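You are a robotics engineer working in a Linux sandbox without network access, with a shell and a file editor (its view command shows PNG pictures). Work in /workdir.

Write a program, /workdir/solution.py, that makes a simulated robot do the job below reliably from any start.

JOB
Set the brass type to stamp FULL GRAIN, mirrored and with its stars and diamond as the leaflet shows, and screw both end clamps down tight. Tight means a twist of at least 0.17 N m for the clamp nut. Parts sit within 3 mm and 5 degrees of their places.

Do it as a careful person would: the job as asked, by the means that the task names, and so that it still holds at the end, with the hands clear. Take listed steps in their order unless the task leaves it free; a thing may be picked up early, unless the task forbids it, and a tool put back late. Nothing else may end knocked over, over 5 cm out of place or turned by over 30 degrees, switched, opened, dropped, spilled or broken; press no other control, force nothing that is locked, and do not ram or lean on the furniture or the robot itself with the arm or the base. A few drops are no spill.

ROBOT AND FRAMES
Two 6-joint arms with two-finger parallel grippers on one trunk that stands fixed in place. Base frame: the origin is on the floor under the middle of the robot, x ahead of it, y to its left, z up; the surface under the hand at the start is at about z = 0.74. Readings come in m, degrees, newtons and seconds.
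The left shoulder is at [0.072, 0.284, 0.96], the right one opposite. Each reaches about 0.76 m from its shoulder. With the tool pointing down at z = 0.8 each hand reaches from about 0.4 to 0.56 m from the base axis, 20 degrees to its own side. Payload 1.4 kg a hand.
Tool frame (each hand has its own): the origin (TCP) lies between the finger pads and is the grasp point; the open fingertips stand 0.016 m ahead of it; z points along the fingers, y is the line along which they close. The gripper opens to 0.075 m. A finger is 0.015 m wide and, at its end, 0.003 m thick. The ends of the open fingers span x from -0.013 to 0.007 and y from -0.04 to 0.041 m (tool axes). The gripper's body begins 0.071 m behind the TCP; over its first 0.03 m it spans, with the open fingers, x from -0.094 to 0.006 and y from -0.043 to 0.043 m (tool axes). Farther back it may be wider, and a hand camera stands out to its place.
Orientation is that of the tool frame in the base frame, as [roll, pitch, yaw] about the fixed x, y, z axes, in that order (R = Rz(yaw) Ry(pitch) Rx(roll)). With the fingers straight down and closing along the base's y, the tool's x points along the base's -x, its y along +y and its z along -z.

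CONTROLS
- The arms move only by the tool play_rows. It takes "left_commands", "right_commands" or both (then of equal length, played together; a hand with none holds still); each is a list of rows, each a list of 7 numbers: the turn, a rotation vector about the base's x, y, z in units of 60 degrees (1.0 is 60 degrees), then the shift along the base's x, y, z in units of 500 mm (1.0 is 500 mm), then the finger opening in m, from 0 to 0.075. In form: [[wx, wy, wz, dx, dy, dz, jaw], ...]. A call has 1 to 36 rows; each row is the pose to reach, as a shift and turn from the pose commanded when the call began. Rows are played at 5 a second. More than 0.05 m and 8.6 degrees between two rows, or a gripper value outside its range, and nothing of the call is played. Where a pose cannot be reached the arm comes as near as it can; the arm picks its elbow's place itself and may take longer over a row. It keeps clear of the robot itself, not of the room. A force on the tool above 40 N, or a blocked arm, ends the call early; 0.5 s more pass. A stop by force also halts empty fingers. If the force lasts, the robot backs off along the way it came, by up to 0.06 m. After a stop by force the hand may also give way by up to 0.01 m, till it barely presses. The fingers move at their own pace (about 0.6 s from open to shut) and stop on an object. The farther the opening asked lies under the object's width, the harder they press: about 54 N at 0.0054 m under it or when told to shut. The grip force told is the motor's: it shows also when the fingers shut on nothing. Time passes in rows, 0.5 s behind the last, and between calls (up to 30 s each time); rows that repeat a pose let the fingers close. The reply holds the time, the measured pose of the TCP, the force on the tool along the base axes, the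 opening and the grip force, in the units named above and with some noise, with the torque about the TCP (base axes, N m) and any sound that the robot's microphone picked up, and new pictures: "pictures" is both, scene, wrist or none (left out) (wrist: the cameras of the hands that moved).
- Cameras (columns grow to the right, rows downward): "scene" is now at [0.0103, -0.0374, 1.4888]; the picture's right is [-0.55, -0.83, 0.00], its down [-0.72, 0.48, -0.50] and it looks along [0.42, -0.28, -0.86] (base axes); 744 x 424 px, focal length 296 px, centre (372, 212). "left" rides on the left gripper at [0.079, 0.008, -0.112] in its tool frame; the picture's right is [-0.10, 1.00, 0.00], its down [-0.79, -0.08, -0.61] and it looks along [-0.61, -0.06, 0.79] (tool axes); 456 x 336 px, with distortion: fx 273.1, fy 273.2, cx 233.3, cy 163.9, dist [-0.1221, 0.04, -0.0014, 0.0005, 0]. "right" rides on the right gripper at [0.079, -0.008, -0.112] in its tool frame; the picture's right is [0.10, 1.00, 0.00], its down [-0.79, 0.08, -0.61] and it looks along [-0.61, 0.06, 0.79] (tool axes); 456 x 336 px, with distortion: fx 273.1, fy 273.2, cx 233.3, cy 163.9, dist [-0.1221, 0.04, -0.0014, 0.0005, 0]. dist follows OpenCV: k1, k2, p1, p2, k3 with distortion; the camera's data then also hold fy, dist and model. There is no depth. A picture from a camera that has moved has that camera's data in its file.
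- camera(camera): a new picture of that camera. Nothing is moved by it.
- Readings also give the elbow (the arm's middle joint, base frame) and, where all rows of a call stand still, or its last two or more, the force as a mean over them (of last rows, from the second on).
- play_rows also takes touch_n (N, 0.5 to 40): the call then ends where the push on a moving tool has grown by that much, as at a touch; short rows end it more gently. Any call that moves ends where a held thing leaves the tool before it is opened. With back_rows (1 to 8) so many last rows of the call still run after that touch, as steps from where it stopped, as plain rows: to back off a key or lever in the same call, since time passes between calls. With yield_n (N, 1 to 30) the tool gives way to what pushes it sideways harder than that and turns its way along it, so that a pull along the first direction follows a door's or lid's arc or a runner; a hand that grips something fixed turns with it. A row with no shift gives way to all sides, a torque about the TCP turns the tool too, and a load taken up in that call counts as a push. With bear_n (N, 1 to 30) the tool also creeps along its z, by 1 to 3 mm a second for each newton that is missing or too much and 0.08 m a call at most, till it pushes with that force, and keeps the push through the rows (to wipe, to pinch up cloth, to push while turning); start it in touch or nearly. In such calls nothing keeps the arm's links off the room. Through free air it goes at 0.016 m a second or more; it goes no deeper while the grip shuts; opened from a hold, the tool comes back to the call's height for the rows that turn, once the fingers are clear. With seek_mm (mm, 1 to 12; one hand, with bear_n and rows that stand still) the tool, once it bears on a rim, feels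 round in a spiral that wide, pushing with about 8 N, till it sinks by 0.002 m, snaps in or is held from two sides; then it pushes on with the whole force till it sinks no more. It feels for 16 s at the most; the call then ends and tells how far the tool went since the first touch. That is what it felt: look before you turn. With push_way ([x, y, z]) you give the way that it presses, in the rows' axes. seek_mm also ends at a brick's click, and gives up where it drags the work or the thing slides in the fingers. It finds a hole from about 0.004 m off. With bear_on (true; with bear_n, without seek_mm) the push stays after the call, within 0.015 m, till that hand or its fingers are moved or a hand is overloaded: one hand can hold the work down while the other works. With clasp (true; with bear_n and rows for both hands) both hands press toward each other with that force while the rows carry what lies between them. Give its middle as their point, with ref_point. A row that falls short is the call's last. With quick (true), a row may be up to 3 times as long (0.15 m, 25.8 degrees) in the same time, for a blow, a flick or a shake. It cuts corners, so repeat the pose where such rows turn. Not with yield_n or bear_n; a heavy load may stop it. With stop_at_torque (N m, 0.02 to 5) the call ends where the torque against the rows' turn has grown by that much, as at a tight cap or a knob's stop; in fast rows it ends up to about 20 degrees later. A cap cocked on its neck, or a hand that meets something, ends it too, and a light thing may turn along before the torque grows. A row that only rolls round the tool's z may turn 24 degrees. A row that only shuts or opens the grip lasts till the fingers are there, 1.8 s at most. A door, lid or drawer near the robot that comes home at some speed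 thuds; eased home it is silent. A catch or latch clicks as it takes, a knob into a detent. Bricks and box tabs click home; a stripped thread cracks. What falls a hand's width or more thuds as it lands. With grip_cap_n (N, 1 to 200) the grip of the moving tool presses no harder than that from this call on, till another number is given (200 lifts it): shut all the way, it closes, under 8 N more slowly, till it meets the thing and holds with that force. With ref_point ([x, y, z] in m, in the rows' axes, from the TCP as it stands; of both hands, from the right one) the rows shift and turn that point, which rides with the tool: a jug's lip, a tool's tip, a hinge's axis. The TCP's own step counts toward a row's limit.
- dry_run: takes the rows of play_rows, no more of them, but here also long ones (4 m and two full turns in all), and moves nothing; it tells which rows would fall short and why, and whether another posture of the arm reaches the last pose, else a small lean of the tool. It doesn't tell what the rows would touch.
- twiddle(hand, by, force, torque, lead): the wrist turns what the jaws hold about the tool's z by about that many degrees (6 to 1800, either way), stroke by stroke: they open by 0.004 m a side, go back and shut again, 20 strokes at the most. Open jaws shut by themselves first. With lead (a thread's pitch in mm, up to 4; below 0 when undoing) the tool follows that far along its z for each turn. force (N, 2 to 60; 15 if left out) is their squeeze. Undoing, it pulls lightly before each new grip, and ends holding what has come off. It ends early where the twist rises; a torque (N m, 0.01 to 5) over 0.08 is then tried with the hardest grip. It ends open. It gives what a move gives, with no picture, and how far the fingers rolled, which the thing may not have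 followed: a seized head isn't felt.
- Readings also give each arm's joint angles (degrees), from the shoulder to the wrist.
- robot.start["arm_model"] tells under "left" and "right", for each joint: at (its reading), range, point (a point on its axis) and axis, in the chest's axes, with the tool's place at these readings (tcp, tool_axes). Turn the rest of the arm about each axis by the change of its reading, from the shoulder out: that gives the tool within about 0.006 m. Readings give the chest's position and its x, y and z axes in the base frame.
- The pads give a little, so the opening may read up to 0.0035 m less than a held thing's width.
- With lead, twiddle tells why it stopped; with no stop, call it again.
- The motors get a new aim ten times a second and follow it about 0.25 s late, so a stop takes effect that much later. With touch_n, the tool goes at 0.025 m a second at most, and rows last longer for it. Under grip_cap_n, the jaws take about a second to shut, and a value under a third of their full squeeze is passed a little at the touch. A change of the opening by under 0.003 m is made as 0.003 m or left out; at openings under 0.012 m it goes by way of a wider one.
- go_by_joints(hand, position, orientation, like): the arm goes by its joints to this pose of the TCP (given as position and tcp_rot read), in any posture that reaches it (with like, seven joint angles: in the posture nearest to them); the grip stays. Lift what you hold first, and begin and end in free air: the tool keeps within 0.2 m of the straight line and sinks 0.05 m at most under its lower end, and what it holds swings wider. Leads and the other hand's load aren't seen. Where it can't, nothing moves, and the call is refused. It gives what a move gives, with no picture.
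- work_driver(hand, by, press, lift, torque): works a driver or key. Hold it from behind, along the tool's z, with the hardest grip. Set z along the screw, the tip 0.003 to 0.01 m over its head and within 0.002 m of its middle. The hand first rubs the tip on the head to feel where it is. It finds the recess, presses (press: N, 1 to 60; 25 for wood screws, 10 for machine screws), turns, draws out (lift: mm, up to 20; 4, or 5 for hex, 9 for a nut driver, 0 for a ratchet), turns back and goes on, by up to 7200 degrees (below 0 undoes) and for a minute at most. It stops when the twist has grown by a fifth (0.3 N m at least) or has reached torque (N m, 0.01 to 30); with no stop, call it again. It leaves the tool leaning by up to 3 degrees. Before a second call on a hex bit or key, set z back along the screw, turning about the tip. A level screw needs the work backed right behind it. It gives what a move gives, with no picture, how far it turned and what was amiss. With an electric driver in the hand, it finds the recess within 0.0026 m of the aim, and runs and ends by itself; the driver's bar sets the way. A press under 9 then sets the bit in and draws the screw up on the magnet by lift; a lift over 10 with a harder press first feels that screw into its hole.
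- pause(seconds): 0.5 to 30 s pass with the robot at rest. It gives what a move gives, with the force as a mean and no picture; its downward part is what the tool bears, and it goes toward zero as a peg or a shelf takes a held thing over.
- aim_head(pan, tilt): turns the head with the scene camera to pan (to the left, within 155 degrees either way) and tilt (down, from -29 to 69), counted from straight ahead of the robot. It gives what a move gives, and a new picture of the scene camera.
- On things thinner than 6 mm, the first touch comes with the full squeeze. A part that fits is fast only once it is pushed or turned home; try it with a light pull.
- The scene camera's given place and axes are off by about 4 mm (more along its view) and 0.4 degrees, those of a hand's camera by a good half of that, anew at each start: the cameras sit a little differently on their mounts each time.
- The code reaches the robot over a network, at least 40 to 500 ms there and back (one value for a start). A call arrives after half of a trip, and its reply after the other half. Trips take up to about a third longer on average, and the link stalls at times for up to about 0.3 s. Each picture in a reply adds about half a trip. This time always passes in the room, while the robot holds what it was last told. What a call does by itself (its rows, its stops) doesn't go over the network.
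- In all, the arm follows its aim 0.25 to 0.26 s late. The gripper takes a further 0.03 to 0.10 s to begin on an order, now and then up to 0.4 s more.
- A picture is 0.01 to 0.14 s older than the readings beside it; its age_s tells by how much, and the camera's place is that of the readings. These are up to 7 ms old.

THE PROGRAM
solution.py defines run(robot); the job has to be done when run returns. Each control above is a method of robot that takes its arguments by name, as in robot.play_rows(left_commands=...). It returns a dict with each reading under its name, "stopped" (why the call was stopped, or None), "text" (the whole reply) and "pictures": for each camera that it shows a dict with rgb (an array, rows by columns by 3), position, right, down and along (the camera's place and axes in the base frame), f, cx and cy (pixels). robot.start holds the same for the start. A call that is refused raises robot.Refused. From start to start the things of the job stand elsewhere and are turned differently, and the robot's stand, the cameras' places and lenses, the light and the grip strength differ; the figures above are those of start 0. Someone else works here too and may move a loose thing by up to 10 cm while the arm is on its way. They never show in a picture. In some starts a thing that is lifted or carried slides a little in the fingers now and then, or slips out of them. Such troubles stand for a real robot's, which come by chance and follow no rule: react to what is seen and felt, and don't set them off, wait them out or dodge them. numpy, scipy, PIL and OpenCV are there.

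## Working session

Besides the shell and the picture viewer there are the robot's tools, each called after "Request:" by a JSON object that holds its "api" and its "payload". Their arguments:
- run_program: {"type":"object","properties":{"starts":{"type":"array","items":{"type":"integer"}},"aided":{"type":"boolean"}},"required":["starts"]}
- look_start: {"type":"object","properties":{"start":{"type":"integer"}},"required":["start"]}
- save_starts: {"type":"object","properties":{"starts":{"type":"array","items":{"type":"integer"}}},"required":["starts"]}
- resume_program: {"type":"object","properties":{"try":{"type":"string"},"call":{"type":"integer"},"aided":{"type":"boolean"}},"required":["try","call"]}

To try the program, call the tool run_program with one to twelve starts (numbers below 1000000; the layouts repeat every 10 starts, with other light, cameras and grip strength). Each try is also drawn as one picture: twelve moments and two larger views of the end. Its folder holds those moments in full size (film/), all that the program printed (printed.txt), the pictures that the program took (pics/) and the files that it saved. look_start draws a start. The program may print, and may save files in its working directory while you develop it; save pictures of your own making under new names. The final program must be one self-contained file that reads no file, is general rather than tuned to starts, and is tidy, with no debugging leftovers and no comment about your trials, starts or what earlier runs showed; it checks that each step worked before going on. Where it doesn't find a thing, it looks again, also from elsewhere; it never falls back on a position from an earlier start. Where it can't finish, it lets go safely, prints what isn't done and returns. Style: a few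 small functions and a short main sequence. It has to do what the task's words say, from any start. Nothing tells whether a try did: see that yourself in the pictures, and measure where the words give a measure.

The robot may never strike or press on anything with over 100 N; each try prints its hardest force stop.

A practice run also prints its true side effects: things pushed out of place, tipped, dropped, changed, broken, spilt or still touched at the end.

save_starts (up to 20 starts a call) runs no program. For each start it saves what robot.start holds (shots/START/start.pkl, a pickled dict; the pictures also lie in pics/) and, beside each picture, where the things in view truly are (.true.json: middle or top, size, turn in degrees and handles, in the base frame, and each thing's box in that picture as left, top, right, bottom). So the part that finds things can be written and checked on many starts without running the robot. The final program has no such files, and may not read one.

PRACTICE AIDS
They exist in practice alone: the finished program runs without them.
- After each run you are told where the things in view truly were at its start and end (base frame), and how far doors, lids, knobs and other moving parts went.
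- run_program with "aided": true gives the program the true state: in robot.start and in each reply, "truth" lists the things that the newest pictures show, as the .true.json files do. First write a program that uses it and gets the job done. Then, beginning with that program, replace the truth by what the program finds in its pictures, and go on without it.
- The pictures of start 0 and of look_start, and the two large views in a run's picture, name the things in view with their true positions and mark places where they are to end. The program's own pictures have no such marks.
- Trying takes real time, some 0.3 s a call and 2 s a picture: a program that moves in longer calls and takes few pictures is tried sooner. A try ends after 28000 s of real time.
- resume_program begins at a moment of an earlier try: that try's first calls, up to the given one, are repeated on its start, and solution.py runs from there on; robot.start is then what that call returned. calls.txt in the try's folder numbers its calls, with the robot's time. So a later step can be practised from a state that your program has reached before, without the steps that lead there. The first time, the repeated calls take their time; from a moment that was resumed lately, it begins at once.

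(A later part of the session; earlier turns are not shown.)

```bash
cd /workdir && cat src/f_bench.py src/f_fallen.py src/g_move.py
```

```text
# ---------------------------------------------------------------- the table

class Relief:
    """How high the things stand at each spot of the table, all widened by a margin."""

    def __init__(self, things, margin, floor=0):
        self.height = np.full((3600, 2400), floor, np.uint8)
        for points in sorted((apply(thing.at(), solid) for thing in things if not thing.arm for solid in thing.shape.solids),
                             key=lambda points: points[:, 2].max()):
            top = int(np.clip(round(points[:, 2].max() - TABLE_Z), floor, 255))
            fill(self.height, cv2.convexHull(np.float32(self.cells(points))), top, 2 * margin)

    @staticmethod
    def cells(points):
        return (points[..., :2] + (200, 900)) * 2

    def room(self, poses, points):
        """For each pose of these points, how far they stay above everything."""
        points = apply(poses, points)
        cells = np.clip(self.cells(points) + .5, 0, (2399, 3599)).astype(int)
        return (points[..., 2] - TABLE_Z - self.height[cells[..., 1], cells[..., 0]]).min(-1)


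class Bench:
    """The things that have been found, and the spots that are worth a look."""

    def __init__(self):
        self.belief, self.holder, self.hints, self.patches = Belief(), None, [], []
        self.things = [Thing(self.belief, 'chest', shift(z=TABLE_Z), [0] * 6)]

    def named(self, name):
        return [thing for thing in self.things if thing.name == name]

    def missing(self):
        return {name for name in PARTS if len(self.named(name)) < PARTS.count(name)}

    def lose(self, part):
        """Forgets a part, all but the spot where to look for it."""
        if part in self.things:
            self.things.remove(part)
        self.hints.insert(0, np.r_[(part.arm.tool @ part.at() if part.arm else part.at())[:2, 3], TABLE_Z + 15])

    def inside(self, points):
        """Whether points lie in the work area round the holder."""
        across, away = np.moveaxis(apply(inv(self.holder.at()), points)[..., :2], -1, 0)
        return (abs(across - 80) < 460) & (abs(away - 40) < 360)

    def unexplained(self, view, things):
        """The features of a picture, less those that are due to known things."""
        warm, cool = (view.cover(view.bodies([thing for thing in things if max(LOOKS[thing.shape.stuff, 0] * way) >= 0]), 3)
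                      for way in (-1, 1))
        return view.features * (view.free & ~np.where(view.features[..., 0] < 0, warm, cool))[..., None]

    def overview(self, picture):
        """Tells whether the scene camera shows holder, board and leaflet, and notes where the parts seem to be."""
        slots, eye = self.belief.add([4, 4, 6, .4, .4, .4]), camera_pose(picture)
        view = View(self.belief, picture, lambda x: nudged(eye, x[slots]), slots)
        view.balance(view.pixels(apply(inv(eye), box(range(250, 650, 20), range(-400, 400, 20), [TABLE_Z]))))
        if not self.holder:
            self.holder = self.find_large(view, 'holder', shift(z=TABLE_Z), box((380, 500), range(-420, 421, 140), range(-150, -29, 10)))
            if not self.holder:
                return False
            self.things.append(Thing(self.belief, 'surroundings', self.holder.at(), [0] * 6))
        for name, places in (('board', box((-270, 270), (-80, 40), (-10, 0, 10))),
                             ('leaflet', box((-60, 60), (180, 270), range(-10, 11, 4)))):
            if not self.named(name) and not self.find_large(view, name, self.holder.at(), places):
                return False
        patches = [point for point, _, _ in blobs(view, self.unexplained(view, self.things)) if self.inside(point)]
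        self.hints = sorted(patches, key=lambda point: point[1])
        return True

    def doubt_everything(self):
        """Forgets the types of which there seem to be too many, and notes the whole table as worth a look."""
        for thing in [thing for name in TYPES if len(self.named(name)) > PARTS.count(name) for thing in self.named(name)]:
            if not thing.base:
                self.lose(thing)
        spots = box(range(-320, 461, 40), range(-240, 301, 40), [15])
        spots = apply(self.holder.at(), spots[np.argsort(norm(spots - (100, 0, 0), axis=1))])
        self.hints += list(spots[Relief(self.things, 0).room(np.eye(4), spots[:, None]) > 0])

    def find_large(self, view, name, frame, places):
        """Looks for a large thing round these places (x, y, heading) of a frame."""
        features = self.unexplained(view, self.things)
        if name != 'board':
            features -= cv2.blur(features, (41, 41))
        guesses = [(name, frame @ shift(x, y) @ spin(2, yaw) @ spin(0, 58 * (name == 'leaflet'))) for x, y, yaw in places]
        for _, _, place in itertools.islice(best_guesses(view, features, guesses, 25), 6):
            thing = Thing(self.belief, name, place, [15, 15, .1, .05, .05, 6])
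            if locate(view, thing, self.things, .5):
                self.things.append(thing)
                return thing

    def visible(self, view, points, skip=None, within=330):
        """Which of these points a picture shows from close by."""
        points = apply(inv(view.eye(self.belief.x)), points)
        clear = cast(view.bodies(self.things, skip), points)[0] > .98
        return clear & view.shows(view.pixels(points)) & (norm(points, axis=1) < within)

    def in_view(self, view, thing):
        """The share of a thing's upper edges that the picture shows."""
        points = apply(thing.at(), thing.shape.at)
        framed = view.shows(view.pixels(apply(inv(view.eye(self.belief.x)), points))).mean()
        return min(framed, self.visible(view, points[points[:, 2] >= np.median(points[:, 2])], thing).mean())

    def observe(self, view):
        """Brings all that is known up to date with a picture of a hand's camera."""
        pixels = np.mgrid[8:450:10, 8:240:10].T.reshape(-1, 2) * 1.0
        bare = np.isinf(cast(view.bodies(self.things), view.rays(pixels))[0]) & self.inside(view.ground(pixels, 0))
        view.balance(pixels[bare] if view.shows(pixels[bare]).sum() > 20 else pixels)
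        if not view.arm.calibrated:
            self.holder.seen = locate(view, self.holder, self.things, .72)
            return
        eye, doubted = view.eye(self.belief.x)[:3, 3], []
        for thing in sorted(self.things, key=lambda thing: (thing.name != 'holder', norm(thing.at()[:3, 3] - eye))):
            thing.seen = None
            if thing.arm is view.arm or thing is self.holder or thing.name == 'board':
                thing.seen = locate(view, thing, self.things)
            elif thing.name in (*TYPES, *PARTS) and not thing.arm and (share := self.in_view(view, thing)) > .5:
                thing.seen = locate(view, thing, self.things)
                clearer = 1.15 * thing.clarity < min(view.clarity(thing.at()[:3, 3]), 1.4)
                if share > .9 and not thing.base and (not thing.seen or clearer):
                    doubted.append(thing)
        self.discover(view, doubted)
        self.update_hints(view)

    def update_hints(self, view):
        """Drops the spots that a picture shows well, and adds the patches in it that nothing explains."""
        self.patches = [(point, warm) for point, warm, _ in blobs(view, self.unexplained(view, self.things))
                        if self.inside(point) and view.clarity(point) > .4]
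        unseen = [spot for spot in self.hints if view.clarity(spot) < .9
                  or not self.visible(view, spot + box((-18, 18), (-18, 18), [15])).all()]
        parts = [apply(thing.at(), thing.shape.middle) for thing in self.things if thing.name in PARTS and not thing.arm]
        self.hints = [point for point, _ in self.patches if far(point, parts)] + [spot for spot in unseen if far(spot, parts)]

    def discover(self, view, doubted):
        """Adds the parts that are new in a picture, and drops doubted ones that are plainly gone."""
        for thing in doubted:
            middle = view.pixels(apply(view.relative(thing, self.belief.x), thing.shape.at))
            if np.mean(sample(view.features, middle)[:, 0] * np.sign(LOOKS[thing.shape.stuff[0], 0])) < .1:
                self.things.remove(thing)
        tried = []
        while True:
            sure = [thing for thing in self.things if thing not in doubted]
            features = self.unexplained(view, sure)
            new = [blob for blob in blobs(view, features) if self.inside(blob[0])
                   and view.clarity(blob[0]) > .7 and all(norm(blob[0] - old) > 4 for old in tried)]
            if not new:
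                return
            for point, warm, size in new:
                tried.append(point)
                part = self.identify(view, features, point, warm, size, sure)
                if part:
                    same = [thing for thing in doubted if thing in self.things and norm((thing.at() - part.at())[:2, 3]) < 15]
                    if same:
                        vars(same[0]).update(vars(part))
                        doubted.remove(same[0])
                    else:
                        self.things.append(part)
                    break

    def identify(self, view, features, point, warm, size, others):
        """The part that a patch shows, if any."""
        guesses = [(name, shift(*point[:2], TABLE_Z) @ spin(2, yaw)) for name in (TYPES if warm else ('clamp', 'nut'))
                   for yaw in range(0, PERIOD[name], 15)]
        back, fitted = inv(view.eye(self.belief.x)), []
        for _, name, place in itertools.islice(best_guesses(view, features, guesses, size // 3 + 2), 4):
            along = np.kron(np.eye(2), back[:3, :3])
            prior = along @ np.diag(np.square([1.5, 1.5, .7, .3, .3, 7])) @ along.T
            found = fit(view, SHAPES[name], back @ place, prior, view.bodies(others))
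            if found and found.share > .58 and (found.sign > 0 or not warm):
                fitted.append((name, inv(back) @ nudged(back @ place, found.change)))
        for _, name, place in itertools.islice(best_guesses(view, features, fitted, 0), 1):
            turns = name != 'nut'
            part = Thing(self.belief, name, shift(*place[:2, 3], TABLE_Z) @ spin(2, turns * heading(place)), [8, 8, .1, .05, .05, 8 * turns])
            if self.inside(place[:3, 3]) and self.in_view(view, part) > .9 and locate(view, part, others, .7):
                part.seen, part.clarity = True, view.clarity(point)
                return part


# ---------------------------------------------------------------- fallen parts

Sight = namedtuple('Sight', 'view eye tinted bodies')  # A picture as it was understood when it was taken.


def is_warm(name):
    return name in TYPES


def sight(bench, view, warm):
    tint = bench.unexplained(view, bench.things)[..., 0]
    return Sight(view, view.eye(bench.belief.x), np.float32(tint < -.8 if warm else tint > .35), view.bodies(bench.things))


def triangulate(sights, spot):
    """The point near a spot that has the tint in all pictures."""
    points = box(spot[0] + np.arange(-45, 46, 3), spot[1] + np.arange(-45, 46, 3), TABLE_Z + np.arange(4, 70, 3))
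    votes = sum(sample(cv2.GaussianBlur(tinted, (0, 0), 6), view.pixels(apply(inv(eye), points))) for view, eye, tinted, _ in sights)
    return points[votes.argmax()]


def silhouette(seen, shape, middle):
    """Rays round a point, with +1 for those that have the tint and -1 for those that would have it if they met the part."""
    view, eye, tinted, bodies = seen
    centre = apply(inv(eye), middle)
    steps = np.linspace(-1, 1, 30) * (shape.radius + 5)
    rays = (centre + box(steps, steps, [0])) / centre[2]
    depth, stuff = cast(bodies, rays)
    pixels = view.pixels(rays)
    clear = view.shows(pixels) & (depth > centre[2]) & (LOOKS[stuff, 0] * LOOKS[shape.stuff[0], 0] <= 0) & (stuff != UNKNOWN)
    return eye[:3, 3], rays[clear] @ eye[:3, :3].T, 2 * sample(tinted, pixels)[clear] - 1


def fit_silhouettes(sights, shape, middle):
    """The pose in which a shape best covers the tinted pixels of all pictures, and how well, from 0 to 1."""
    outlines, chance = [silhouette(seen, shape, middle) for seen in sights], np.random.default_rng(0)

    def cover(place):
        place = place @ shift(*-shape.middle)
        return sum(marks @ np.isfinite(shape.hits(apply(inv(place), eye), rays @ place[:3, :3]).min(1)) for eye, rays, marks in outlines)
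    places = [pose(middle, turn) for turn in Rotation.random(600, chance).as_rotvec(degrees=True)]
    for step in np.geomspace(3, .25, 10):
        best = sorted(places, key=cover)[-int(4 + 8 * step):]
        places = best + [nudged(best[k % len(best)], chance.normal(size=6) * step * (1, 1, 1, 4, 4, 4)) for k in range(200)]
    place = max(places, key=cover)
    return place @ shift(*-shape.middle), cover(place) / (1 + sum(marks[marks > 0].sum() for *_, marks in outlines))


def agreement(sights, shape, place):
    """How well the edges of a type at this pose, and its sign where that faces a camera, agree with the pictures."""
    total = 4 * (tilt(place) < 150)  # A type seldom comes to rest on its sign.
    for view, eye, _, bodies in sights:
        found = fine_fit(view, shape, inv(eye) @ place, np.diag(np.square([.7, .7, .7, 2, 2, 2])), bodies, np.zeros(6))
        facing = unit(eye[:3, 3] - place[:3, 3]) @ place[:3, 2]
        total += found.sign * np.clip(4 * facing - 1.4, 0, 1) + 20 * found.share
    return total


def fallen_pose(sights, name, spot):
    """The pose of a part that lies anyhow near a spot, and how well it fits."""
    shape = SHAPES[name]
    place, cover = fit_silhouettes(sights, shape, triangulate(sights, spot))
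    if is_warm(name):
        turns = Rotation.create_group('O').as_rotvec(degrees=True)
        place = max((place @ pose(shape.middle, turn) @ shift(*-shape.middle) for turn in turns),
                    key=lambda one: agreement(sights, shape, one))
    if name == 'nut':
        place = place @ spin(2, heading(inv(place) @ spin(1, -90)))
    flat = shape.resting(place)
    flat = shift(*apply(place, shape.middle)[:2]) @ spin(2, heading(place @ inv(flat))) @ flat
    lean = between(place @ shift(*shape.middle), flat @ shift(*shape.middle))
    return cover, flat if norm(lean[:3]) < 3 and norm(lean[3:]) < 13 else place
# ---------------------------------------------------------------- moving

class Arm(ArmModel):
    """Moves one arm; all poses are true poses of its tool."""

    def __init__(self, robot, bench, side):
        super().__init__(bench.belief, side)
        self.robot, self.bench, self.reply, self.jaw, self.held = robot, bench, robot.start, 75, None
        self.home = shift(230, 400 * np.sign(self.root[1, 3]), 990) @ spin(2, 30 * np.sign(self.root[1, 3])) @ DOWN
        self.parked = self.calibrated = False

    @property
    def reading(self):
        return read_pose(self.reply, self.side)

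    @property
    def tool(self):
        return self.truth(self.reading)(self.belief.x)

    @property
    def opening(self):
        return self.reply[self.side + '_opening'] * 1000

    @property
    def twist(self):
        return self.reply[self.side + '_ft_torque'][2]

    def note(self, reply):
        """Takes in the reply to a move, and makes sure that all went well."""
        before, self.reply, self.parked = self.reading, reply, False
        moved = between(before, self.reading)
        self.belief.forget(self.slack_slots, np.exp(-(norm(moved[:3]) + 3 * norm(moved[3:])) / 30), SLACK)
        if self.held and self.opening < 1.5:
            self.bench.lose(self.held)
            self.held = None
            raise Trouble('the part slipped out of the fingers')
        if reply['stopped']:
            raise Trouble(reply['stopped'])

    def play(self, readings, **options):
        """Goes through these readings, with more of them where they lie too far apart for a row."""
        way = []
        for last, this in zip([self.reading, *readings], readings):
            change = between(last, this)
            rows = int(max(norm(change[:3]) / 48, norm(change[3:]) / 8.4)) + 1
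            way += [nudged(last, change * (k + 1) / rows) for k in range(rows)]
        changes = [between(self.reading, reading) for reading in way[:36]]
        rows = [np.r_[change[3:] / 60, change[:3] / 500, self.jaw / 1000].tolist() for change in changes]
        self.note(self.robot.play_rows(**{self.side + '_commands': rows}, **options))
        if way[36:]:
            self.play(way[36:], **options)

    def line(self, tool, step=30.0):
        change = between(self.reading, self.reading_for(tool))
        rows = int(max(norm(change[:3]) / step, norm(change[3:]) / 6)) + 1
        self.play([nudged(self.reading, change * (k + 1) / rows) for k in range(rows)])

    def settle(self, tool, within=1.2, tries=5):
        """Goes straight to a pose, and ends with a fading shiver that frees the joints from their friction."""
        for _ in range(tries):
            change = between(self.reading, self.reading_for(tool))
            if norm(change[:3]) < within and norm(change[3:]) < within:
                break
            change *= max(.65, 1 - 1.3 / (norm(change) + .1))  # The joints tend to overshoot.
            rows = int(max(norm(change[:3]) / 8, norm(change[3:]) / 4)) + 3
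            way = [nudged(self.reading, change * (1 - np.cos(np.pi * (k + 1) / rows)) / 2) for k in range(rows)]
            shiver = np.outer(np.linspace(1, 0, 11) * (-1) ** np.arange(11), (.12, .6, -.6, .75, .75, .75))
            self.play([*way, *chain(self.root, joints(self.root, way[-1]) + shiver)[-1]])

    def bear(self, depth):
        """Sinks by up to this depth, till the hand bears down lightly."""
        way = unit(between(self.reading, self.reading_for(shift(z=-10) @ self.tool))[:3])
        self.play([self.reading] * int(min(depth + 8, 36)), bear_n=3, push_way=way.tolist())

    def follow(self, tools):
        self.play([self.reading_for(tool) for tool in tools])

    def grip(self, jaw, **options):
        self.jaw = min(jaw, 75)
        self.play([self.reading] * 2, **options)

    def outline(self):
        """Points all over the hand and what it holds."""
        points = hand_points(self.opening, max(self.opening, self.jaw))
        return np.vstack([points, apply(self.held.at(), self.held.shape.corners)]) if self.held else points

    def route(self, tool):
        """The readings along the lowest clear way, by the joints, from over the hand to over a pose; None if there is none."""
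        reliefs, points = (Relief(self.bench.things, margin, 34) for margin in (20, 9, 2)), self.outline()
        for relief, via, height in itertools.product(reliefs, ([], [self.home]), range(0, 250, 10)):
            ends = [self.over(end, max(0, TABLE_Z + height - end[2, 3])) for end in (self.tool, tool)]
            corners = self.angles(np.array([ends[0], *via, ends[1]]))
            way = np.vstack([np.linspace(a, b, int(abs(b - a).max() / 2) + 2) for a, b in zip(corners, corners[1:])])
            readings = chain(self.root, way)[-1]
            if all(relief.room(self.truth(one)(self.belief.x), points) > 12 for one in readings):
                return readings

    def travel(self, tool):
        """Goes up, over and down."""
        readings = self.route(tool)
        if readings is None:
            raise Trouble('there is no clear way')
        rise = between(self.reading, readings[0])
        lift = [nudged(self.reading, rise * k / 6) for k in range(7)]
        if norm(rise[:3]) > 5:
            self.play(spaced(lift))
        self.play(spaced([self.reading, *readings]))
        if norm(between(self.tool, tool)[:3]) > 5:
            self.line(tool)

    def park(self):
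        if not self.parked:
            self.travel(self.home)
            self.parked = True

    def look(self):
        view = self.view(self.robot.camera(camera=self.side)['pictures'][self.side], self.reading, self.opening)
        self.bench.observe(view)
        return view

    def measure_mount(self, picture):
        """Learns where the camera sits from the outline of the fingers."""
        view = self.view(picture, self.reading, self.opening)
        tips = Thing(self.belief, 'fingers', np.eye(4), [0] * 6, fingers(self.opening))
        view.balance(np.mgrid[10:440:10, 10:230:10].T.reshape(-1, 2) * 1.0)
        view.free[60:200, 4:-4], view.free[200:], tips.arm = 1, 0, self
        return locate(view, tips, [], .4)

    def vantages(self, point, distances, sides, rows, face=(0, 0, 1)):
        """Merits and poses, best first, from which the camera has a clear view of a face at a point."""
        tilts, yaws, distance, side, row = np.array(list(itertools.product(
            range(-24, 37, 12), range(0, 360, 15), distances, sides, rows))).T
        aims = apply(self.nominal_mount, unit(np.c_[side, row, np.ones(len(row))]) * distance[:, None])
        tools = spin(2, yaws) @ spin(1, -tilts) @ DOWN
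        tools[:, :3, 3] = point - np.einsum('nij,nj->ni', tools[:, :3, :3], aims)
        q, sights = self.angles(tools), (tools @ self.nominal_mount)[:, :3, 3] - point
        merit = (np.minimum(leeway(q), 15) / 2 + 20 * np.minimum(273 * (sights @ face) / distance ** 2, 1.25) - 6 * abs(side)
                 + 10 * row - abs(q - joints(self.root, self.reading)).max(1) / 25)
        order = np.argsort(-merit)
        order = order[leeway(q[order]) > 3]
        bodies = [(thing.shape, shift(*-point) @ thing.at()) for thing in self.bench.things if thing.shape.radius > 50]
        order = order[cast(bodies, sights[order])[0] > 1][:600]
        order = order[Relief(self.bench.things, 25, 34).room(tools[order], hand_points(75, 75)) > 16]
        return [(merit[k], tools[k]) for k in order]


def spaced(readings):
    """Leaves out the readings that aren't needed to keep the rows short enough."""
    kept = readings[:1]
    for this, following in zip(readings[1:], readings[2:]):
        change = between(kept[-1], following)
        if norm(change[:3]) > 42 or norm(change[3:]) > 7.5:
            kept.append(this)
    return kept[1:] + readings[-1:]
```

```bash
cd /workdir && cat src/h_plan.py src/z_dev.py
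```

```text
# ---------------------------------------------------------------- planning grasps

Grasp = namedtuple('Grasp', 'merit arm hold width')  # The hold is the pose of the tool in the frame of the part.
JAW_ROOM = 11  # How much wider than a part the fingers open round it.
UPRIGHT = 8  # A part that leans by more has to be stood up first.
YAWS, PITCHES = box(range(0, 360, 15), range(0, 360, 4), [0]).T[:2]  # All the ways to turn the hand to a part.
TURNS = spin(2, YAWS) @ spin(1, PITCHES) @ DOWN


@functools.cache
def holds(name, way):
    """The holds with the hand turned one way, how well the pads cover the part in each, and its width between them."""
    shape = SHAPES[name]
    frame = shift(*shape.solids[0].mean(0)) @ spin(2, YAWS[way])
    width = round(np.ptp(apply(inv(frame), shape.solids[0])[:, 1]))
    turn, face = spin(1, PITCHES[way]) @ DOWN, box(np.arange(-12.5, 13), [0], np.arange(-14.5, 15))
    offsets, cover = box(np.arange(-14, 22.), [0], np.arange(-22, 6, 1.5)), []
    for side in 1, -1:
        touched = face[shape.distance(apply(frame, face + (0, side * (width / 2 - 1.2), 0))) < 0]
        x, _, z = np.moveaxis(apply(inv(turn), touched) - offsets[:, None], -1, 0)
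        area = ((x < PAD_FRONT - .5) & (z < TIP - .5) & (z > -11) & (x > PAD_BACK + .5 + .92 * (z - TIP))).sum(1)
        cover.append(area / np.clip(.45 * len(touched), 1, 80))
    if name == 'nut' and PITCHES[way] == 0:
        cover.append(2 * (offsets[:, 0] == 0))
    tools = np.tile(frame @ turn, (len(offsets), 1, 1))
    tools[:, :3, 3] = apply(frame @ turn, offsets)
    tips = apply(tools, box((PAD_BACK, PAD_FRONT), (-width / 2 - 4, width / 2 + 4), [TIP]))
    cover = np.min(cover, 0) * (shape.distance(tips.reshape(-1, 3)).reshape(-1, 4).min(1) > 2.5)
    return tools[cover > .4], cover[cover > .4], width


def turn_in_jaws(shape, grasp, opening):
    """The least turn about its middle that makes a part as narrow as the jaws are now; None if none does."""
    middle = shift(*shape.solids[0].mean(0))
    for angle in sorted(range(-75, 76, 3), key=abs):
        turn = middle @ spin(2, angle) @ inv(middle)
        if -1 < np.ptp(apply(inv(grasp.hold) @ turn, shape.solids[0])[:, 1]) - opening < (3 if angle == 0 else 1.6):
            return turn


class Station:
    """A pose at which a part is taken or put, and how well each way to hold it works there."""

    def __init__(self, arms, name, place, reliefs, allowed=True):
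        self.name, self.place, self.reliefs, self.known = name, place, reliefs, {}
        tools = place @ shift(*SHAPES[name].solids[0].mean(0)) @ TURNS @ shift(z=-11)
        usable = (tools[:, 2, 2] < -.47) & (abs(tools[:, 2, 1]) < .6) & allowed
        if tilt(place) > UPRIGHT and name != 'nut':
            usable &= YAWS % 90 == 0
        self.ease = np.full((len(arms), len(TURNS)), -99.0)
        for ease, arm in zip(self.ease, arms):
            least = np.minimum(*(leeway(arm.angles(shift(z=up) @ tools[usable])) for up in (0, 26)))
            ease[usable] = np.where(least > -6, np.minimum(least / 20, np.minimum(least / 4, .6)) - tools[usable, 2, 2] - 1.6 - .1 * arm.parked, -99)

    def room(self, way):
        """What it costs each hold of this way that the hand comes close to things."""
        if way not in self.known:
            tools, _, width = holds(self.name, way)
            tools, points = self.place @ tools, hand_points(width - 1, width + JAW_ROOM)
            cost = np.full(len(tools), -99.0)
            free = np.flatnonzero(self.reliefs[0].room(tools, points[::7]) > 2.5)
            for relief, room, toll in zip(self.reliefs[::-1], (3.5, 2.5, 2.5), (0, -.3, -1.2)):
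                clear = relief.room(tools[free], points) > room
                cost[free[clear]], free = toll, free[~clear]
            self.known[way] = cost
        return self.known[way]


def best_grasp(arms, one, other, least):
    """The best grasp that works at two stations, if it has more than the least merit."""
    bounds = np.minimum(one.ease, other.ease) + 1.1 - .5 * (YAWS % 90 > 0) * (one.name != 'nut')
    found = None
    for k, way in zip(*np.unravel_index(np.argsort(-bounds, None), bounds.shape)):
        if bounds[k, way] < least + .02:
            break
        tools, cover, width = holds(one.name, way)
        merit = bounds[k, way] - 1.1 + np.minimum(cover, .9 + np.minimum(cover, 2) / 10)
        for station in one, other:
            if merit.max(initial=-99) > least:
                merit = merit + station.room(way)
        if merit.max(initial=-99) > least:
            least = merit.max()
            found = Grasp(least, arms[k], tools[merit.argmax()], width)
    return found


def free_spots(bench, others):
    """Spots of the table with room round them, those in front of the holder first."""
    spots = box(range(-200, 301, 25), range(-200, 126, 25), [0])
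    spots = apply(bench.holder.at(), spots[np.argsort(norm(spots - (30, -110, 0), axis=1))])
    relief, chosen = Relief(others, 40), []
    for x, y, _ in spots:
        if relief.room(shift(x, y, TABLE_Z), np.zeros((1, 3))) == 0 and all(norm(spot - (x, y)) > 60 for spot in chosen):
            chosen.append(np.array([x, y]))
    return chosen[:8]


NUT_JAW, SWEEP_STEP = 33, 8


def longest_sweep(bench, arms, nut):
    """The arm that can turn a nut the farthest in one stroke, and the holds along that stroke."""
    relief, runs = Relief([thing for thing in bench.things if thing is not nut], 1), []
    for lean, arm in itertools.product((0, 14, -14), arms):
        sweep = shift(z=17) @ spin(2, -SWEEP_STEP * np.arange(720 // SWEEP_STEP)) @ spin(1, lean) @ DOWN @ shift(z=-11)
        tools = shift(z=TABLE_Z + BASE_TOP + FOOT - nut.at()[2, 3]) @ nut.at() @ sweep
        usable = (relief.room(tools, hand_points(24, NUT_JAW)) > 0) & (leeway(arm.angles(tools)) > 2)
        runs += [(len(sweep[run]) - 3 * arm.parked - abs(lean) / 2, arm, sweep[run]) for run, in find_objects(label(usable)[0])]
    if not runs:
        raise Trouble('no hand can turn the nut')
    return max(runs, key=lambda run: run[0])[1:]


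def spare_place(bench, arm):
    """A free place on the table where this arm can put what it holds."""
    lying = arm.held.shape.resting(arm.tool @ arm.held.at())
    places = [shift(*spot) @ spin(2, yaw) @ lying for spot in free_spots(bench, bench.things) for yaw in range(0, 360, 30)]
    ease = leeway(arm.angles(np.array(places) @ inv(arm.held.at())))
    return places[np.argmax(np.minimum(ease, 15))]


def plan(bench, arms, part, goals, allowed=True, floor=0):
    """The next move of a part, if any: the grasp, where to, and whether that is one of its goals or a spot for a new grasp."""
    others = [thing for thing in bench.things if thing is not part]
    loose, close = [Relief(others, margin) for margin in (2.5, 6)], [Relief(others, margin, floor) for margin in (.6, 2)]
    here, lying = Station(arms, part.name, part.at(), [Relief(others, .6), *loose]), part.shape.resting(part.at())
    ends = [Station(arms, part.name, goal, close, allowed) for goal in goals]
    least, choice = -2.5, None
    for end in ends:
        if grasp := best_grasp(arms, here, end, least):
            least, choice = grasp.merit, (grasp, end.place, True)
    least += .35
    for spot in free_spots(bench, others):
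        if least > .7 - .5 * (tilt(lying) > UPRIGHT):
            break
        for yaw in range(0, 360 if tilt(lying) > UPRIGHT else PERIOD[part.name], 15):
            stage = Station(arms, part.name, shift(*spot) @ spin(2, yaw) @ lying, loose)
            first = best_grasp(arms, here, stage, least)
            for second in filter(None, (first and best_grasp(arms, end, stage, least) for end in ends)):
                if min(first.merit, second.merit) > least:
                    least, choice = min(first.merit, second.merit) + .05, (first, stage.place, False)
    return choice


def plan_righting(bench, arms, part):
    """The next move of a fallen part: it is put down so near to upright, or else to its side, that it tips there."""
    spots = free_spots(bench, [thing for thing in bench.things if thing is not part])[:2]
    for lean in 12, 70, 102:
        if 0 < tilt(part.at()) - lean + 4 < 95:
            leaning = [part.shape.laid((spin(2, side) @ spin(1, lean))[:3, 2]) for side in range(0, 360, 90)]
            goals = [shift(*spot) @ spin(2, yaw) @ one for spot in spots for yaw in range(0, 360, 30) for one in leaning]
            if choice := plan(bench, arms, part, goals):
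                return *choice[:2], False

# ================================================================ development harness
import pickle, time, traceback, os, sys
np.set_printoptions(precision=2, suppress=True, linewidth=200)
DEV = dict(truth={}, n=0, calls=0, log=None, last=None, out='.', pics=True)
def log(*a):
    DEV['log'].write(f"[{DEV['calls']}] " + ' '.join(map(str, a)) + '\n'); DEV['log'].flush()
def tname(n):
    return {'end clamp': 'clamp', 'clamp nut': 'nut', 'star type': 'star', 'diamond type': 'diamond'}.get(n, n[7].upper() if n.startswith('letter') else n)
def truth_pose(t):
    return shift(t['centre'][0] * 1000, t['centre'][1] * 1000, t['foot_top_z'][0] * 1000) @ spin(2, t['yaw'])
class Recorder:
    def __init__(s, robot, old=()):
        s.robot, s.calls, s.old, s.Refused = robot, [], list(old), getattr(robot, 'Refused', RuntimeError)
        s.start = s.old.pop(0)[2] if s.old else robot.start
        s.calls.append(('start', {}, dict(s.start)))
    def __getattr__(s, name):
        def f(**k):
            DEV['calls'] += 1
            if s.old:
                n, k0, r = s.old.pop(0)
                if n != name: raise SystemExit(f'replay mismatch {n} {name} at {DEV["calls"]}')
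            elif s.robot is None: raise SystemExit('end of replay')
            else: r = dict(getattr(s.robot, name)(**k))
            s.calls.append((name, k, r))
            if r.get('truth'): DEV['last'] = r['truth']
            if r.get('stopped'): log('  STOPPED', name, r['stopped'])
            return r
        return f
def overlay(view, things, s=2):
    im = np.clip(view.colour * .6, 0, 1)[:250, :, ::-1] ** (1 / 2.2)
    im = cv2.resize((im * 255).astype(np.uint8), None, fx=s, fy=s, interpolation=cv2.INTER_CUBIC)
    for t in things:
        if t.arm not in (None, view.arm) or t.name in ('chest', 'surroundings'): continue
        P = view.relative(t, t.belief.x)
        for u in edges(view, t.shape, P, view.bodies(things, t))[0]:
            cv2.circle(im, tuple(((u + .5) * s - .5).round().astype(int)), 0, (0, 255, 0) if t.seen else (0, 0, 255), -1)
        m = apply(P, t.shape.middle)
        if m[2] > 30 and t.shape.radius < 40: cv2.putText(im, t.name, tuple(np.int32(view.pixels(m[None])[0] * s + (14, -14))), 0, .5, (255, 0, 0) if t.seen else (0, 0, 255), 1)
    cv2.putText(im, str(DEV['calls']), (4, 16), 0, .6, (0, 0, 255), 2)
    return im
def versus(thing, truths):
    if thing.name not in PARTS: return ''
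    P = thing.arm.tool @ thing.at() if thing.arm else thing.at()
    mid = apply(P, np.array([0, 0, {'nut': 11, 'clamp': 17}.get(thing.name, 11.5)]))
    c = [(norm(d), d, t) for t in truths or () if tname(t['name']) == thing.name for d in [mid - np.multiply(t['centre'], 1000)]]
    if not c: return ''
    _, d, t = min(c, key=lambda c: c[0]); p = PERIOD[thing.name]
    return f"({d[0]:.1f},{d[1]:.1f},{d[2]:.1f},y{(heading(P) - t['yaw'] + p / 2) % p - p / 2:.0f},t{np.degrees(np.arccos(min(1, P[2, 2]))):.0f}/{t['tilt']})"
_observe = Bench.observe
def observe(self, view):
    t0, old = time.process_time(), list(self.things)
    _observe(self, view)
    log('look', view.arm.side, f'{time.process_time() - t0:.1f}s', ' '.join(('+' if t not in old else '') + t.name + ('*' if t.arm else '') + ('' if t.seen else '?') + versus(t, DEV['last']) for t in self.things if t.seen is not None and (t.seen is False or t not in old or t.arm or t.name == 'holder' or DEV.get('all'))),
        *['-' + t.name for t in old if t not in self.things])
    if DEV['pics']: cv2.imwrite(f"{DEV['out']}/o{DEV['calls']:04d}.jpg", overlay(view, self.things))
Bench.observe = observe
def report(job):
    H = job.bench.holder.at()
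    for t in job.bench.things: log(t.name, six(inv(H) @ t.at()))
    for a in job.arms: log(a.side, a.belief.x[a.slots])
RESUME = STOP = None
def checkpoint(job, tag=None):
    B, tag = job.bench, tag or len(job.placed)
    things = [dict(vars(t), belief=None, shape=None, arm=t.arm and t.arm.side, base=bool(t.base)) for t in B.things]
    arms = [{k: v for k, v in vars(a).items() if k not in ('belief', 'robot', 'bench', 'reply', 'held')} for a in job.arms]
    pickle.dump((B.belief.x, B.belief.cov, B.hints, things, arms, job.placed, DEV['calls']), open(f"{DEV['out']}/ck{tag}.pkl", 'wb'))
    log('CHECKPOINT', tag)
    if tag == STOP: raise KeyError('stop')
_recover = Job.recover
def recover(job):
    checkpoint(job, f"t{DEV['calls']}")
    _recover(job)
Job.recover = recover
def restore(job):
    if not RESUME: return False
    B = job.bench
    B.belief.x, B.belief.cov, B.hints, things, arms, job.placed, DEV['calls'] = pickle.load(open(f'/workdir/runs/{RESUME[0]}/ck{RESUME[1]}.pkl', 'rb'))
    B.things = []
    for a, d in zip(job.arms, arms): vars(a).update(d)
    for d in things:
        t = Thing.__new__(Thing); vars(t).update(d); t.belief, t.shape = B.belief, SHAPES[t.name]; B.things.append(t)
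        if t.arm:
            t.arm = job.arms[t.arm == 'left']; t.arm.held = t
            if t.arm.opening < 2 or 'left the tool' in (job.robot.start.get('stopped') or ''): B.lose(t); t.arm.held = None
    B.holder = B.named('holder')[0]
    for t in B.things: t.base = B.holder if t.base else None
    if 'experiment' in globals(): experiment(job); raise KeyError('experiment over')
    if str(RESUME[1]).startswith('t'): _recover(job)
    return True
_run = run
def run(robot, old=()):
    DEV['log'] = open(DEV['out'] + '/out.txt', 'w')
    rec = Recorder(robot, old)
    try: _run(rec)
    except Hopeless as e: log('HOPELESS', e); print('HOPELESS', e)
    except Exception: log(traceback.format_exc()[-700:]); print(traceback.format_exc()[-100:])
    finally:
        if robot is not None: pickle.dump(rec.calls, open('calls.pkl', 'wb'))
```

```bash
cd /workdir && cat src/i_job.py
```

```text
# ---------------------------------------------------------------- the job

LOOSE, SNUG = (1.8, 1.3, 3.5, 1.2, 1.2, 1.2), (1, 1, 2.5, 1, 1, 1)  # How well to aim before lowering a part.
NUT_GRIP = 48  # In N: the pads slip round the nut at about twice the twist asked for, which spares the thread.
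TIGHT = .25  # In N m: the twist asked for, the wrist's own friction and a margin.


class Job:
    def __init__(self, robot):
        self.robot, self.bench, self.placed = robot, Bench(), []
        self.arms = [Arm(robot, self.bench, side) for side in ('right', 'left')]

    def use(self, arm):
        for other in self.arms:
            if other is not arm:
                other.park()
        return arm

    def prepare(self):
        for arm in self.arms:
            arm.measure_mount(self.robot.start['pictures'][arm.side])
        self.survey()
        for arm in self.arms[::-1]:
            self.calibrate(arm)

    def calibrate(self, arm):
        """Looks at the whole holder from postures that differ as much as they can, till three looks agree."""
        holder, postures, agreed = self.bench.holder, [], 0
        for distance in 310, 270, 240, 330, 290, 250, 310, 270, 240:
            tools = np.array([tool for _, tool in arm.vantages((holder.at() @ shift(z=WALL_TOP))[:3, 3], [distance], [0], (-.2, -.3))])
            if not len(tools):
                continue
            corners = apply(inv(tools @ arm.nominal_mount) @ holder.at(), holder.shape.at[::10])
            side, row = abs(corners[..., 0]) / corners[..., 2], corners[..., 1] / corners[..., 2]
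            framed = ((side < .75) & (row > -.52) & (row < np.where(side < .2, .2, -.05))).mean(1)
            q = arm.angles(tools)
            k = np.argmax(300 * framed + np.min([norm(q - old, axis=1) for old in postures] + [100 - np.arange(len(q))], 0))
            postures.append(q[k])
            self.use(arm).travel(tools[k])
            arm.look()
            agreed = agreed + 1 if holder.seen else 0
            if agreed == 3:
                arm.calibrated = True
                return
            if not agreed:
                arm.forget()

    def inspect(self, spot, face=(0, 0, 1)):
        """Looks at a spot with the camera that gets the best view of it, if one can."""
        options = [(merit - 3 * arm.parked, arm, tool) for arm in self.arms if arm.calibrated
                   for merit, tool in arm.vantages(spot, (170, 210, 260), (-.35, 0, .35), (-.25, -.4), face)[:3]]
        for _, arm, tool in sorted(options, key=lambda option: -option[0]):
            if arm.route(tool) is not None:
                self.use(arm).travel(tool)
                return arm.look()

    def examine(self, view, spot, warm):
        """Looks at a patch from all round, to find out whether a missing part has fallen there, and how."""
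        bench, sights = self.bench, [sight(self.bench, view, warm)]
        for side in range(0, 360, 90):
            if bench.missing() and (view := self.inspect(spot, .75 * (spin(2, side) @ spin(1, 60))[:3, 2])):
                sights.append(sight(bench, view, warm))
        names = [name for name in sorted(bench.missing()) if is_warm(name) == warm]
        if len(sights) > 2 and 0 < len(names) < 3:
            cover, place, name = max(((*fallen_pose(sights, name, spot), name) for name in names), key=lambda found: found[0])
            log('FALLEN', name, cover, place[:3, 3], place[2, :3], heading(place))
            if cover > .65 and far(place[:3, 3], [thing.at()[:3, 3] for thing in bench.named(name)]):
                bench.things.append(Thing(bench.belief, name, place, [2, 2, .1, .05, .05, 3]))

    def park(self):
        for arm in self.arms:
            arm.park()

    def survey(self):
        """Takes in the table with the scene camera, and turns the head if it doesn't find what it needs."""
        self.park()
        for pan in None, -20, 10, -45, 35:
            reply = self.robot.camera(camera='scene') if pan is None else self.robot.aim_head(pan=pan, tilt=55)
            if self.bench.overview(reply['pictures']['scene']):
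                return
        raise Trouble('the holder, the board or the leaflet is not to be seen')

    def search(self):
        """Looks at patches that nothing explains, and then all over the table, till all parts are known."""
        bench = self.bench
        for more in None, self.survey, bench.doubt_everything:
            aimed, examined = [], []
            if more and bench.missing():
                more()
            while bench.missing() and (fresh := [spot for spot in bench.hints if far(spot, aimed)]):
                aimed.append(fresh[0])
                view = self.inspect(fresh[0])
                for point, warm in bench.patches if view else ():
                    if norm(point - fresh[0]) < 45 and warm in map(is_warm, bench.missing()) and far(point, examined):
                        examined.append(point)
                        self.examine(view, point, warm)
        if bench.missing():
            raise Hopeless(f'{", ".join(sorted(bench.missing()))} not found')

    def pick(self, part, grasp):
        """Takes a part, and tells by how much the jaws have turned it."""
        arm, name, expected = self.use(grasp.arm), part.name, part.at()
        arm.jaw = grasp.width + JAW_ROOM
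        arm.travel(arm.over(expected @ grasp.hold, 50))
        for height, within in (26, 2.5), (0, 1.5), (0, 1.5):
            part.loosen([.5, .5, 0, 0, 0, .5])
            arm.look()
            if not part.seen and height > 0:
                self.bench.lose(part)
            if part not in self.bench.named(name) or norm(between(expected, part.at())) > 10:
                raise Trouble(f'the {name} is not where it was')
            arm.settle(shift(z=height) @ part.at() @ grasp.hold, within)
        miss = between(inv(grasp.hold), inv(arm.tool) @ part.at())
        arm.grip(0)
        turn = turn_in_jaws(part.shape, grasp, arm.opening)
        log('grip error', miss, 'opening', arm.opening, grasp.width, turn is not None and round(heading(turn)))
        if turn is None:
            self.bench.lose(part)
            raise Trouble(f'the fingers missed the {name}')
        skew = 8 if name != 'nut' and 5 < heading(grasp.hold @ spin(2, 90)) % 90 < 85 else .5
        part.put(nudged(inv(grasp.hold), miss * (1, 0, 1, 0, 1, 0)) @ turn, [.6, .4, .6, skew, .5, skew], arm)
        arm.held, before = part, part.at()
        arm.line(shift(z=25) @ arm.tool, 10)
        arm.look()
        log('in hand', part.seen, between(before, part.at()))
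        return turn

    def release(self, arm, place, sigma, base=None):
        part, arm.held = arm.held, None
        if tilt(place) > UPRIGHT:
            self.bench.lose(part)
        part.put(place, sigma, base=base)
        self.retreat(arm)

    def retreat(self, arm):
        """Lifts the hand clear, open unless it carries a part."""
        arm.grip(0 if arm.held else arm.opening + JAW_ROOM, grip_cap_n=200)
        arm.line(arm.over(arm.tool, 30), 8)
        arm.look()

    def set_down(self, arm, place):
        part = arm.held
        arm.travel(shift(z=30) @ place @ inv(part.at()))
        arm.look()
        arm.line(shift(z=8) @ place @ inv(part.at()), 8)
        arm.bear(6)
        log('set down', between(place, arm.tool @ part.at()))
        self.release(arm, place, [3, 3, .1, .05, .05, 2 * (part.name != 'nut')])

    def offset(self, arm, goal):
        return between(goal, inv(self.bench.holder.at()) @ arm.tool @ arm.held.at())

    def tool_for(self, arm, goal):
        return self.bench.holder.at() @ goal @ inv(arm.held.at())

    def align(self, arm, goal, within=LOOSE):
        """Brings the held part to a pose in the holder's frame, by sight."""
        for _ in range(10):
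            arm.look()
            error = self.offset(arm, goal)
            log('align', error)
            if (abs(error) < within).all():
                return
            arm.settle(self.tool_for(arm, goal), .3, 1)

    def lower(self, arm, goal, height, entry, within=LOOSE):
        """Lowers the held part from a height over its goal till it bears; again if it stays on the entry."""
        aim = shift(z=height) @ goal
        for _ in range(4):
            self.align(arm, aim, within)
            arm.bear(height)
            log('down', self.offset(arm, goal), arm.reply[arm.side + '_contact_force'])
            if self.offset(arm, goal)[2] < entry:
                return
            arm.look()
            aim = shift(*-.7 * self.offset(arm, goal)[:2]) @ aim
            arm.line(self.tool_for(arm, shift(z=height - self.offset(arm, goal)[2]) @ inv(self.bench.holder.at()) @ arm.tool @ arm.held.at()), 5)
        raise Trouble(f'the {arm.held.name} does not go down into its place')

    def hover(self, arm, goal):
        arm.travel(self.tool_for(arm, shift(z=12) @ goal))
        arm.held.loosen([.3, .1, .3, .1, .3, .1])
        arm.look()
        arm.settle(self.tool_for(arm, shift(z=2) @ goal), tries=1)

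    def confirm(self, part):
        """Makes sure that a part is to be seen where it was put."""
        for lean in 0, 30, -30:
            if not part.seen:
                self.inspect(apply(part.at(), part.shape.middle), (self.bench.holder.at() @ spin(0, lean))[:3, 2])
        if not part.seen:
            self.bench.lose(part)
            raise Trouble(f'the {part.name} is not in its place')

    def seat_type(self, arm, goal):
        part, holder, beside = arm.held, self.bench.holder, shift(-5.5) @ goal
        self.hover(arm, shift(z=29) @ beside)
        self.lower(arm, beside, 29, 4)
        floor = arm.tool[2, 3]
        for _ in range(8):
            error, lift = self.offset(arm, goal), np.clip(floor + 1 - arm.tool[2, 3], -1, 2)
            log('slide', error, arm.reply[arm.side + '_contact_force'])
            if error[0] > -.3:
                break
            arm.line(shift(*holder.at()[:3, 0] * (.4 - .7 * error[0]) + (0, 0, lift)) @ arm.tool, .8)
        for other in self.bench.things:
            if other.base:
                other.loosen([1, 0, 0, 0, 0, 0])
        self.release(arm, goal, [1.5, .3, .2, .5, .5, 1], holder)
        log('placed', part.seen, between(goal, inv(holder.at()) @ part.at()))

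    def seat_clamp(self, arm, goal):
        """Pushes the row together with the clamp, lowers that over its stud and lets it slide home."""
        part, holder, height = arm.held, self.bench.holder, STUD_TOP - BASE_TOP - SLIDE + 6
        self.hover(arm, shift(z=height) @ goal @ shift(7))
        self.align(arm, shift(z=height) @ goal @ shift(7))
        self.lower(arm, goal, height, height - 9, SNUG)
        self.release(arm, shift(z=-SLIDE) @ goal, [.3, .3, 1, 3, 1, 1], holder)
        log('placed', part.seen, between(shift(z=-SLIDE) @ goal, inv(holder.at()) @ part.at()))

    def seat_nut(self, arm, goal):
        start = shift(z=THREAD_TOP - BASE_TOP - FOOT) @ goal
        self.hover(arm, shift(z=15) @ start)
        self.lower(arm, start, 15, 5, SNUG)
        self.release(arm, start, [.2, .2, .5, .1, .1, 0], self.bench.holder)

    def tighten(self, nut):
        """Turns a nut stroke by stroke, till two strokes in a row end with the full twist."""
        arm, sweep = longest_sweep(self.bench, self.arms, nut)
        log('sweep', arm.side, len(sweep), nut.seen)
        arm.jaw, tight = NUT_JAW, 0
        self.use(arm).travel(arm.over(nut.at() @ sweep[0], 30))
        arm.look()
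        arm.settle(shift(z=16) @ nut.at() @ sweep[0], 1.5)
        for _ in range(9 * 360 // SWEEP_STEP // len(sweep) + 3):
            end, twist = self.stroke(arm, nut, sweep)
            tight = tight + 1 if twist > TIGHT else 0
            if tight == 2:
                log('TIGHT', twist, nut.guess[2, 3])
                return self.retreat(arm)
            arm.follow(nut.at() @ sweep[end::-2])
        raise Hopeless('the nut does not get tight')

    def stroke(self, arm, nut, sweep):
        """Takes the nut, turns it bit by bit and lets it go. Tells where in the sweep that was, and with what twist."""
        arm.look()
        arm.settle(nut.at() @ sweep[0], 1.5, 3)
        e0 = between(nut.at() @ sweep[0], arm.tool)
        arm.grip(0, grip_cap_n=NUT_GRIP)
        if abs(arm.opening - 24) > 2:
            self.retreat(arm)
            self.confirm(nut)
            raise Trouble('the fingers missed the nut')
        tw = []
        for bit in np.array_split(range(len(sweep)), max(1, len(sweep) // 7)):
            arm.follow(nut.at() @ sweep[[*bit, bit[-1]]])
            tw.append(arm.twist)
            if (twist := arm.twist) > TIGHT:
                break
        log('stroke', e0[:3], between(nut.at() @ sweep[bit[-1]], arm.tool), 'z', round(nut.guess[2, 3], 1), tw, nut.seen, arm.reply[arm.side + '_grasp_force'])
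        nut.guess[2, 3] = max(nut.guess[2, 3] - bit[-1] * SWEEP_STEP / 360, BASE_TOP + FOOT)
        arm.grip(NUT_JAW, grip_cap_n=200)
        return bit[-1], twist

    def recover(self):
        """Gets both hands empty and clear of the table."""
        for arm in self.arms:
            if not arm.parked:
                self.retreat(arm)
            if arm.held:
                self.set_down(arm, spare_place(self.bench, arm))

    def attempt(self, action, *arguments):
        """Does a step, and begins it anew after a mishap."""
        for again in range(8):
            try:
                if again:
                    self.recover()
                return action(*arguments)
            except (Trouble, self.robot.Refused) as trouble:
                log('TROUBLE', trouble)
                reason = trouble
        raise Hopeless(reason)

    def fetch(self, name, goal):
        """Gets a part into a hand, held so that it can go to its goal."""
        bench, square = self.bench, PITCHES == 0 if name == 'nut' else YAWS % 180 == 0
        for _ in range(6):
            self.search()
            part = max((part for part in bench.named(name) if not part.base), key=lambda part: tilt(part.at()) > UPRIGHT)
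            holder = bench.holder.at()
            goals = [holder @ goal @ spin(2, turn) for turn in range(0, 360, PERIOD[name])]
            move = plan_righting(bench, self.arms, part) if tilt(part.at()) > UPRIGHT else plan(bench, self.arms, part, goals, square, 41 * (name == 'clamp'))
            if not move:
                bench.lose(part)
                raise Trouble(f'no hand can move the {name}')
            grasp, place, final = move
            log('PLAN', name, grasp.arm.side, f'merit {grasp.merit:.2f} width {grasp.width}', 'tilt', round(tilt(part.at() @ grasp.hold @ DOWN)), round(tilt(place @ grasp.hold @ DOWN)), grasp.hold[:3, 3], 'final' if final else six(inv(holder) @ place))
            turn = self.pick(part, grasp)
            if final:
                return grasp.arm, inv(holder) @ place
            self.set_down(grasp.arm, place @ turn if tilt(place) < UPRIGHT else place)
        raise Trouble(f'the {name} cannot be held the right way')

    def seated(self, name, goal):
        place = self.bench.holder.at() @ goal
        return [part for part in self.bench.named(name) if part.base and norm((part.at() - place)[:2, 3]) < 6.5]

    def fit_part(self, name, goal):
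        if not self.seated(name, goal):
            {'clamp': self.seat_clamp, 'nut': self.seat_nut}.get(name, self.seat_type)(*self.fetch(name, goal))
        for part in self.seated(name, goal):
            if name in TYPES:
                self.confirm(part)
            elif name == 'nut':
                self.tighten(part)


def steps():
    """The parts in their order, with their places in the holder's frame."""
    edge = sum(TYPES[name][0] for name in TEXT) / 2
    for name in TEXT:
        yield name, shift(edge - TYPES[name][0] / 2, 0, FLOOR)
        edge -= TYPES[name][0]
    for end in 0, 180:
        yield 'clamp', spin(2, end) @ shift(STUD - HOLE, 0, BASE_TOP + SLIDE)
    for end in 0, 180:
        yield 'nut', spin(2, end) @ shift(STUD, 0, BASE_TOP + FOOT)


def run(robot):
    job, todo = Job(robot), list(steps())
    try:
        if not restore(job):
            job.attempt(job.prepare)
        del todo[:len(job.placed)]
        while todo:
            checkpoint(job)
            job.attempt(job.fit_part, *todo[0])
            job.placed.append(todo[0][0])
            del todo[0]
        log('FINISHED')
    except Hopeless as reason:
        log('HOPELESS', reason)
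        print(f'Not set in the holder: {", ".join(name for name, _ in todo)}; {reason}.')
    try:
        job.attempt(job.recover)
        job.attempt(job.park)
    except Hopeless as reason:
        print(f'The hands are not parked: {reason}.')
```

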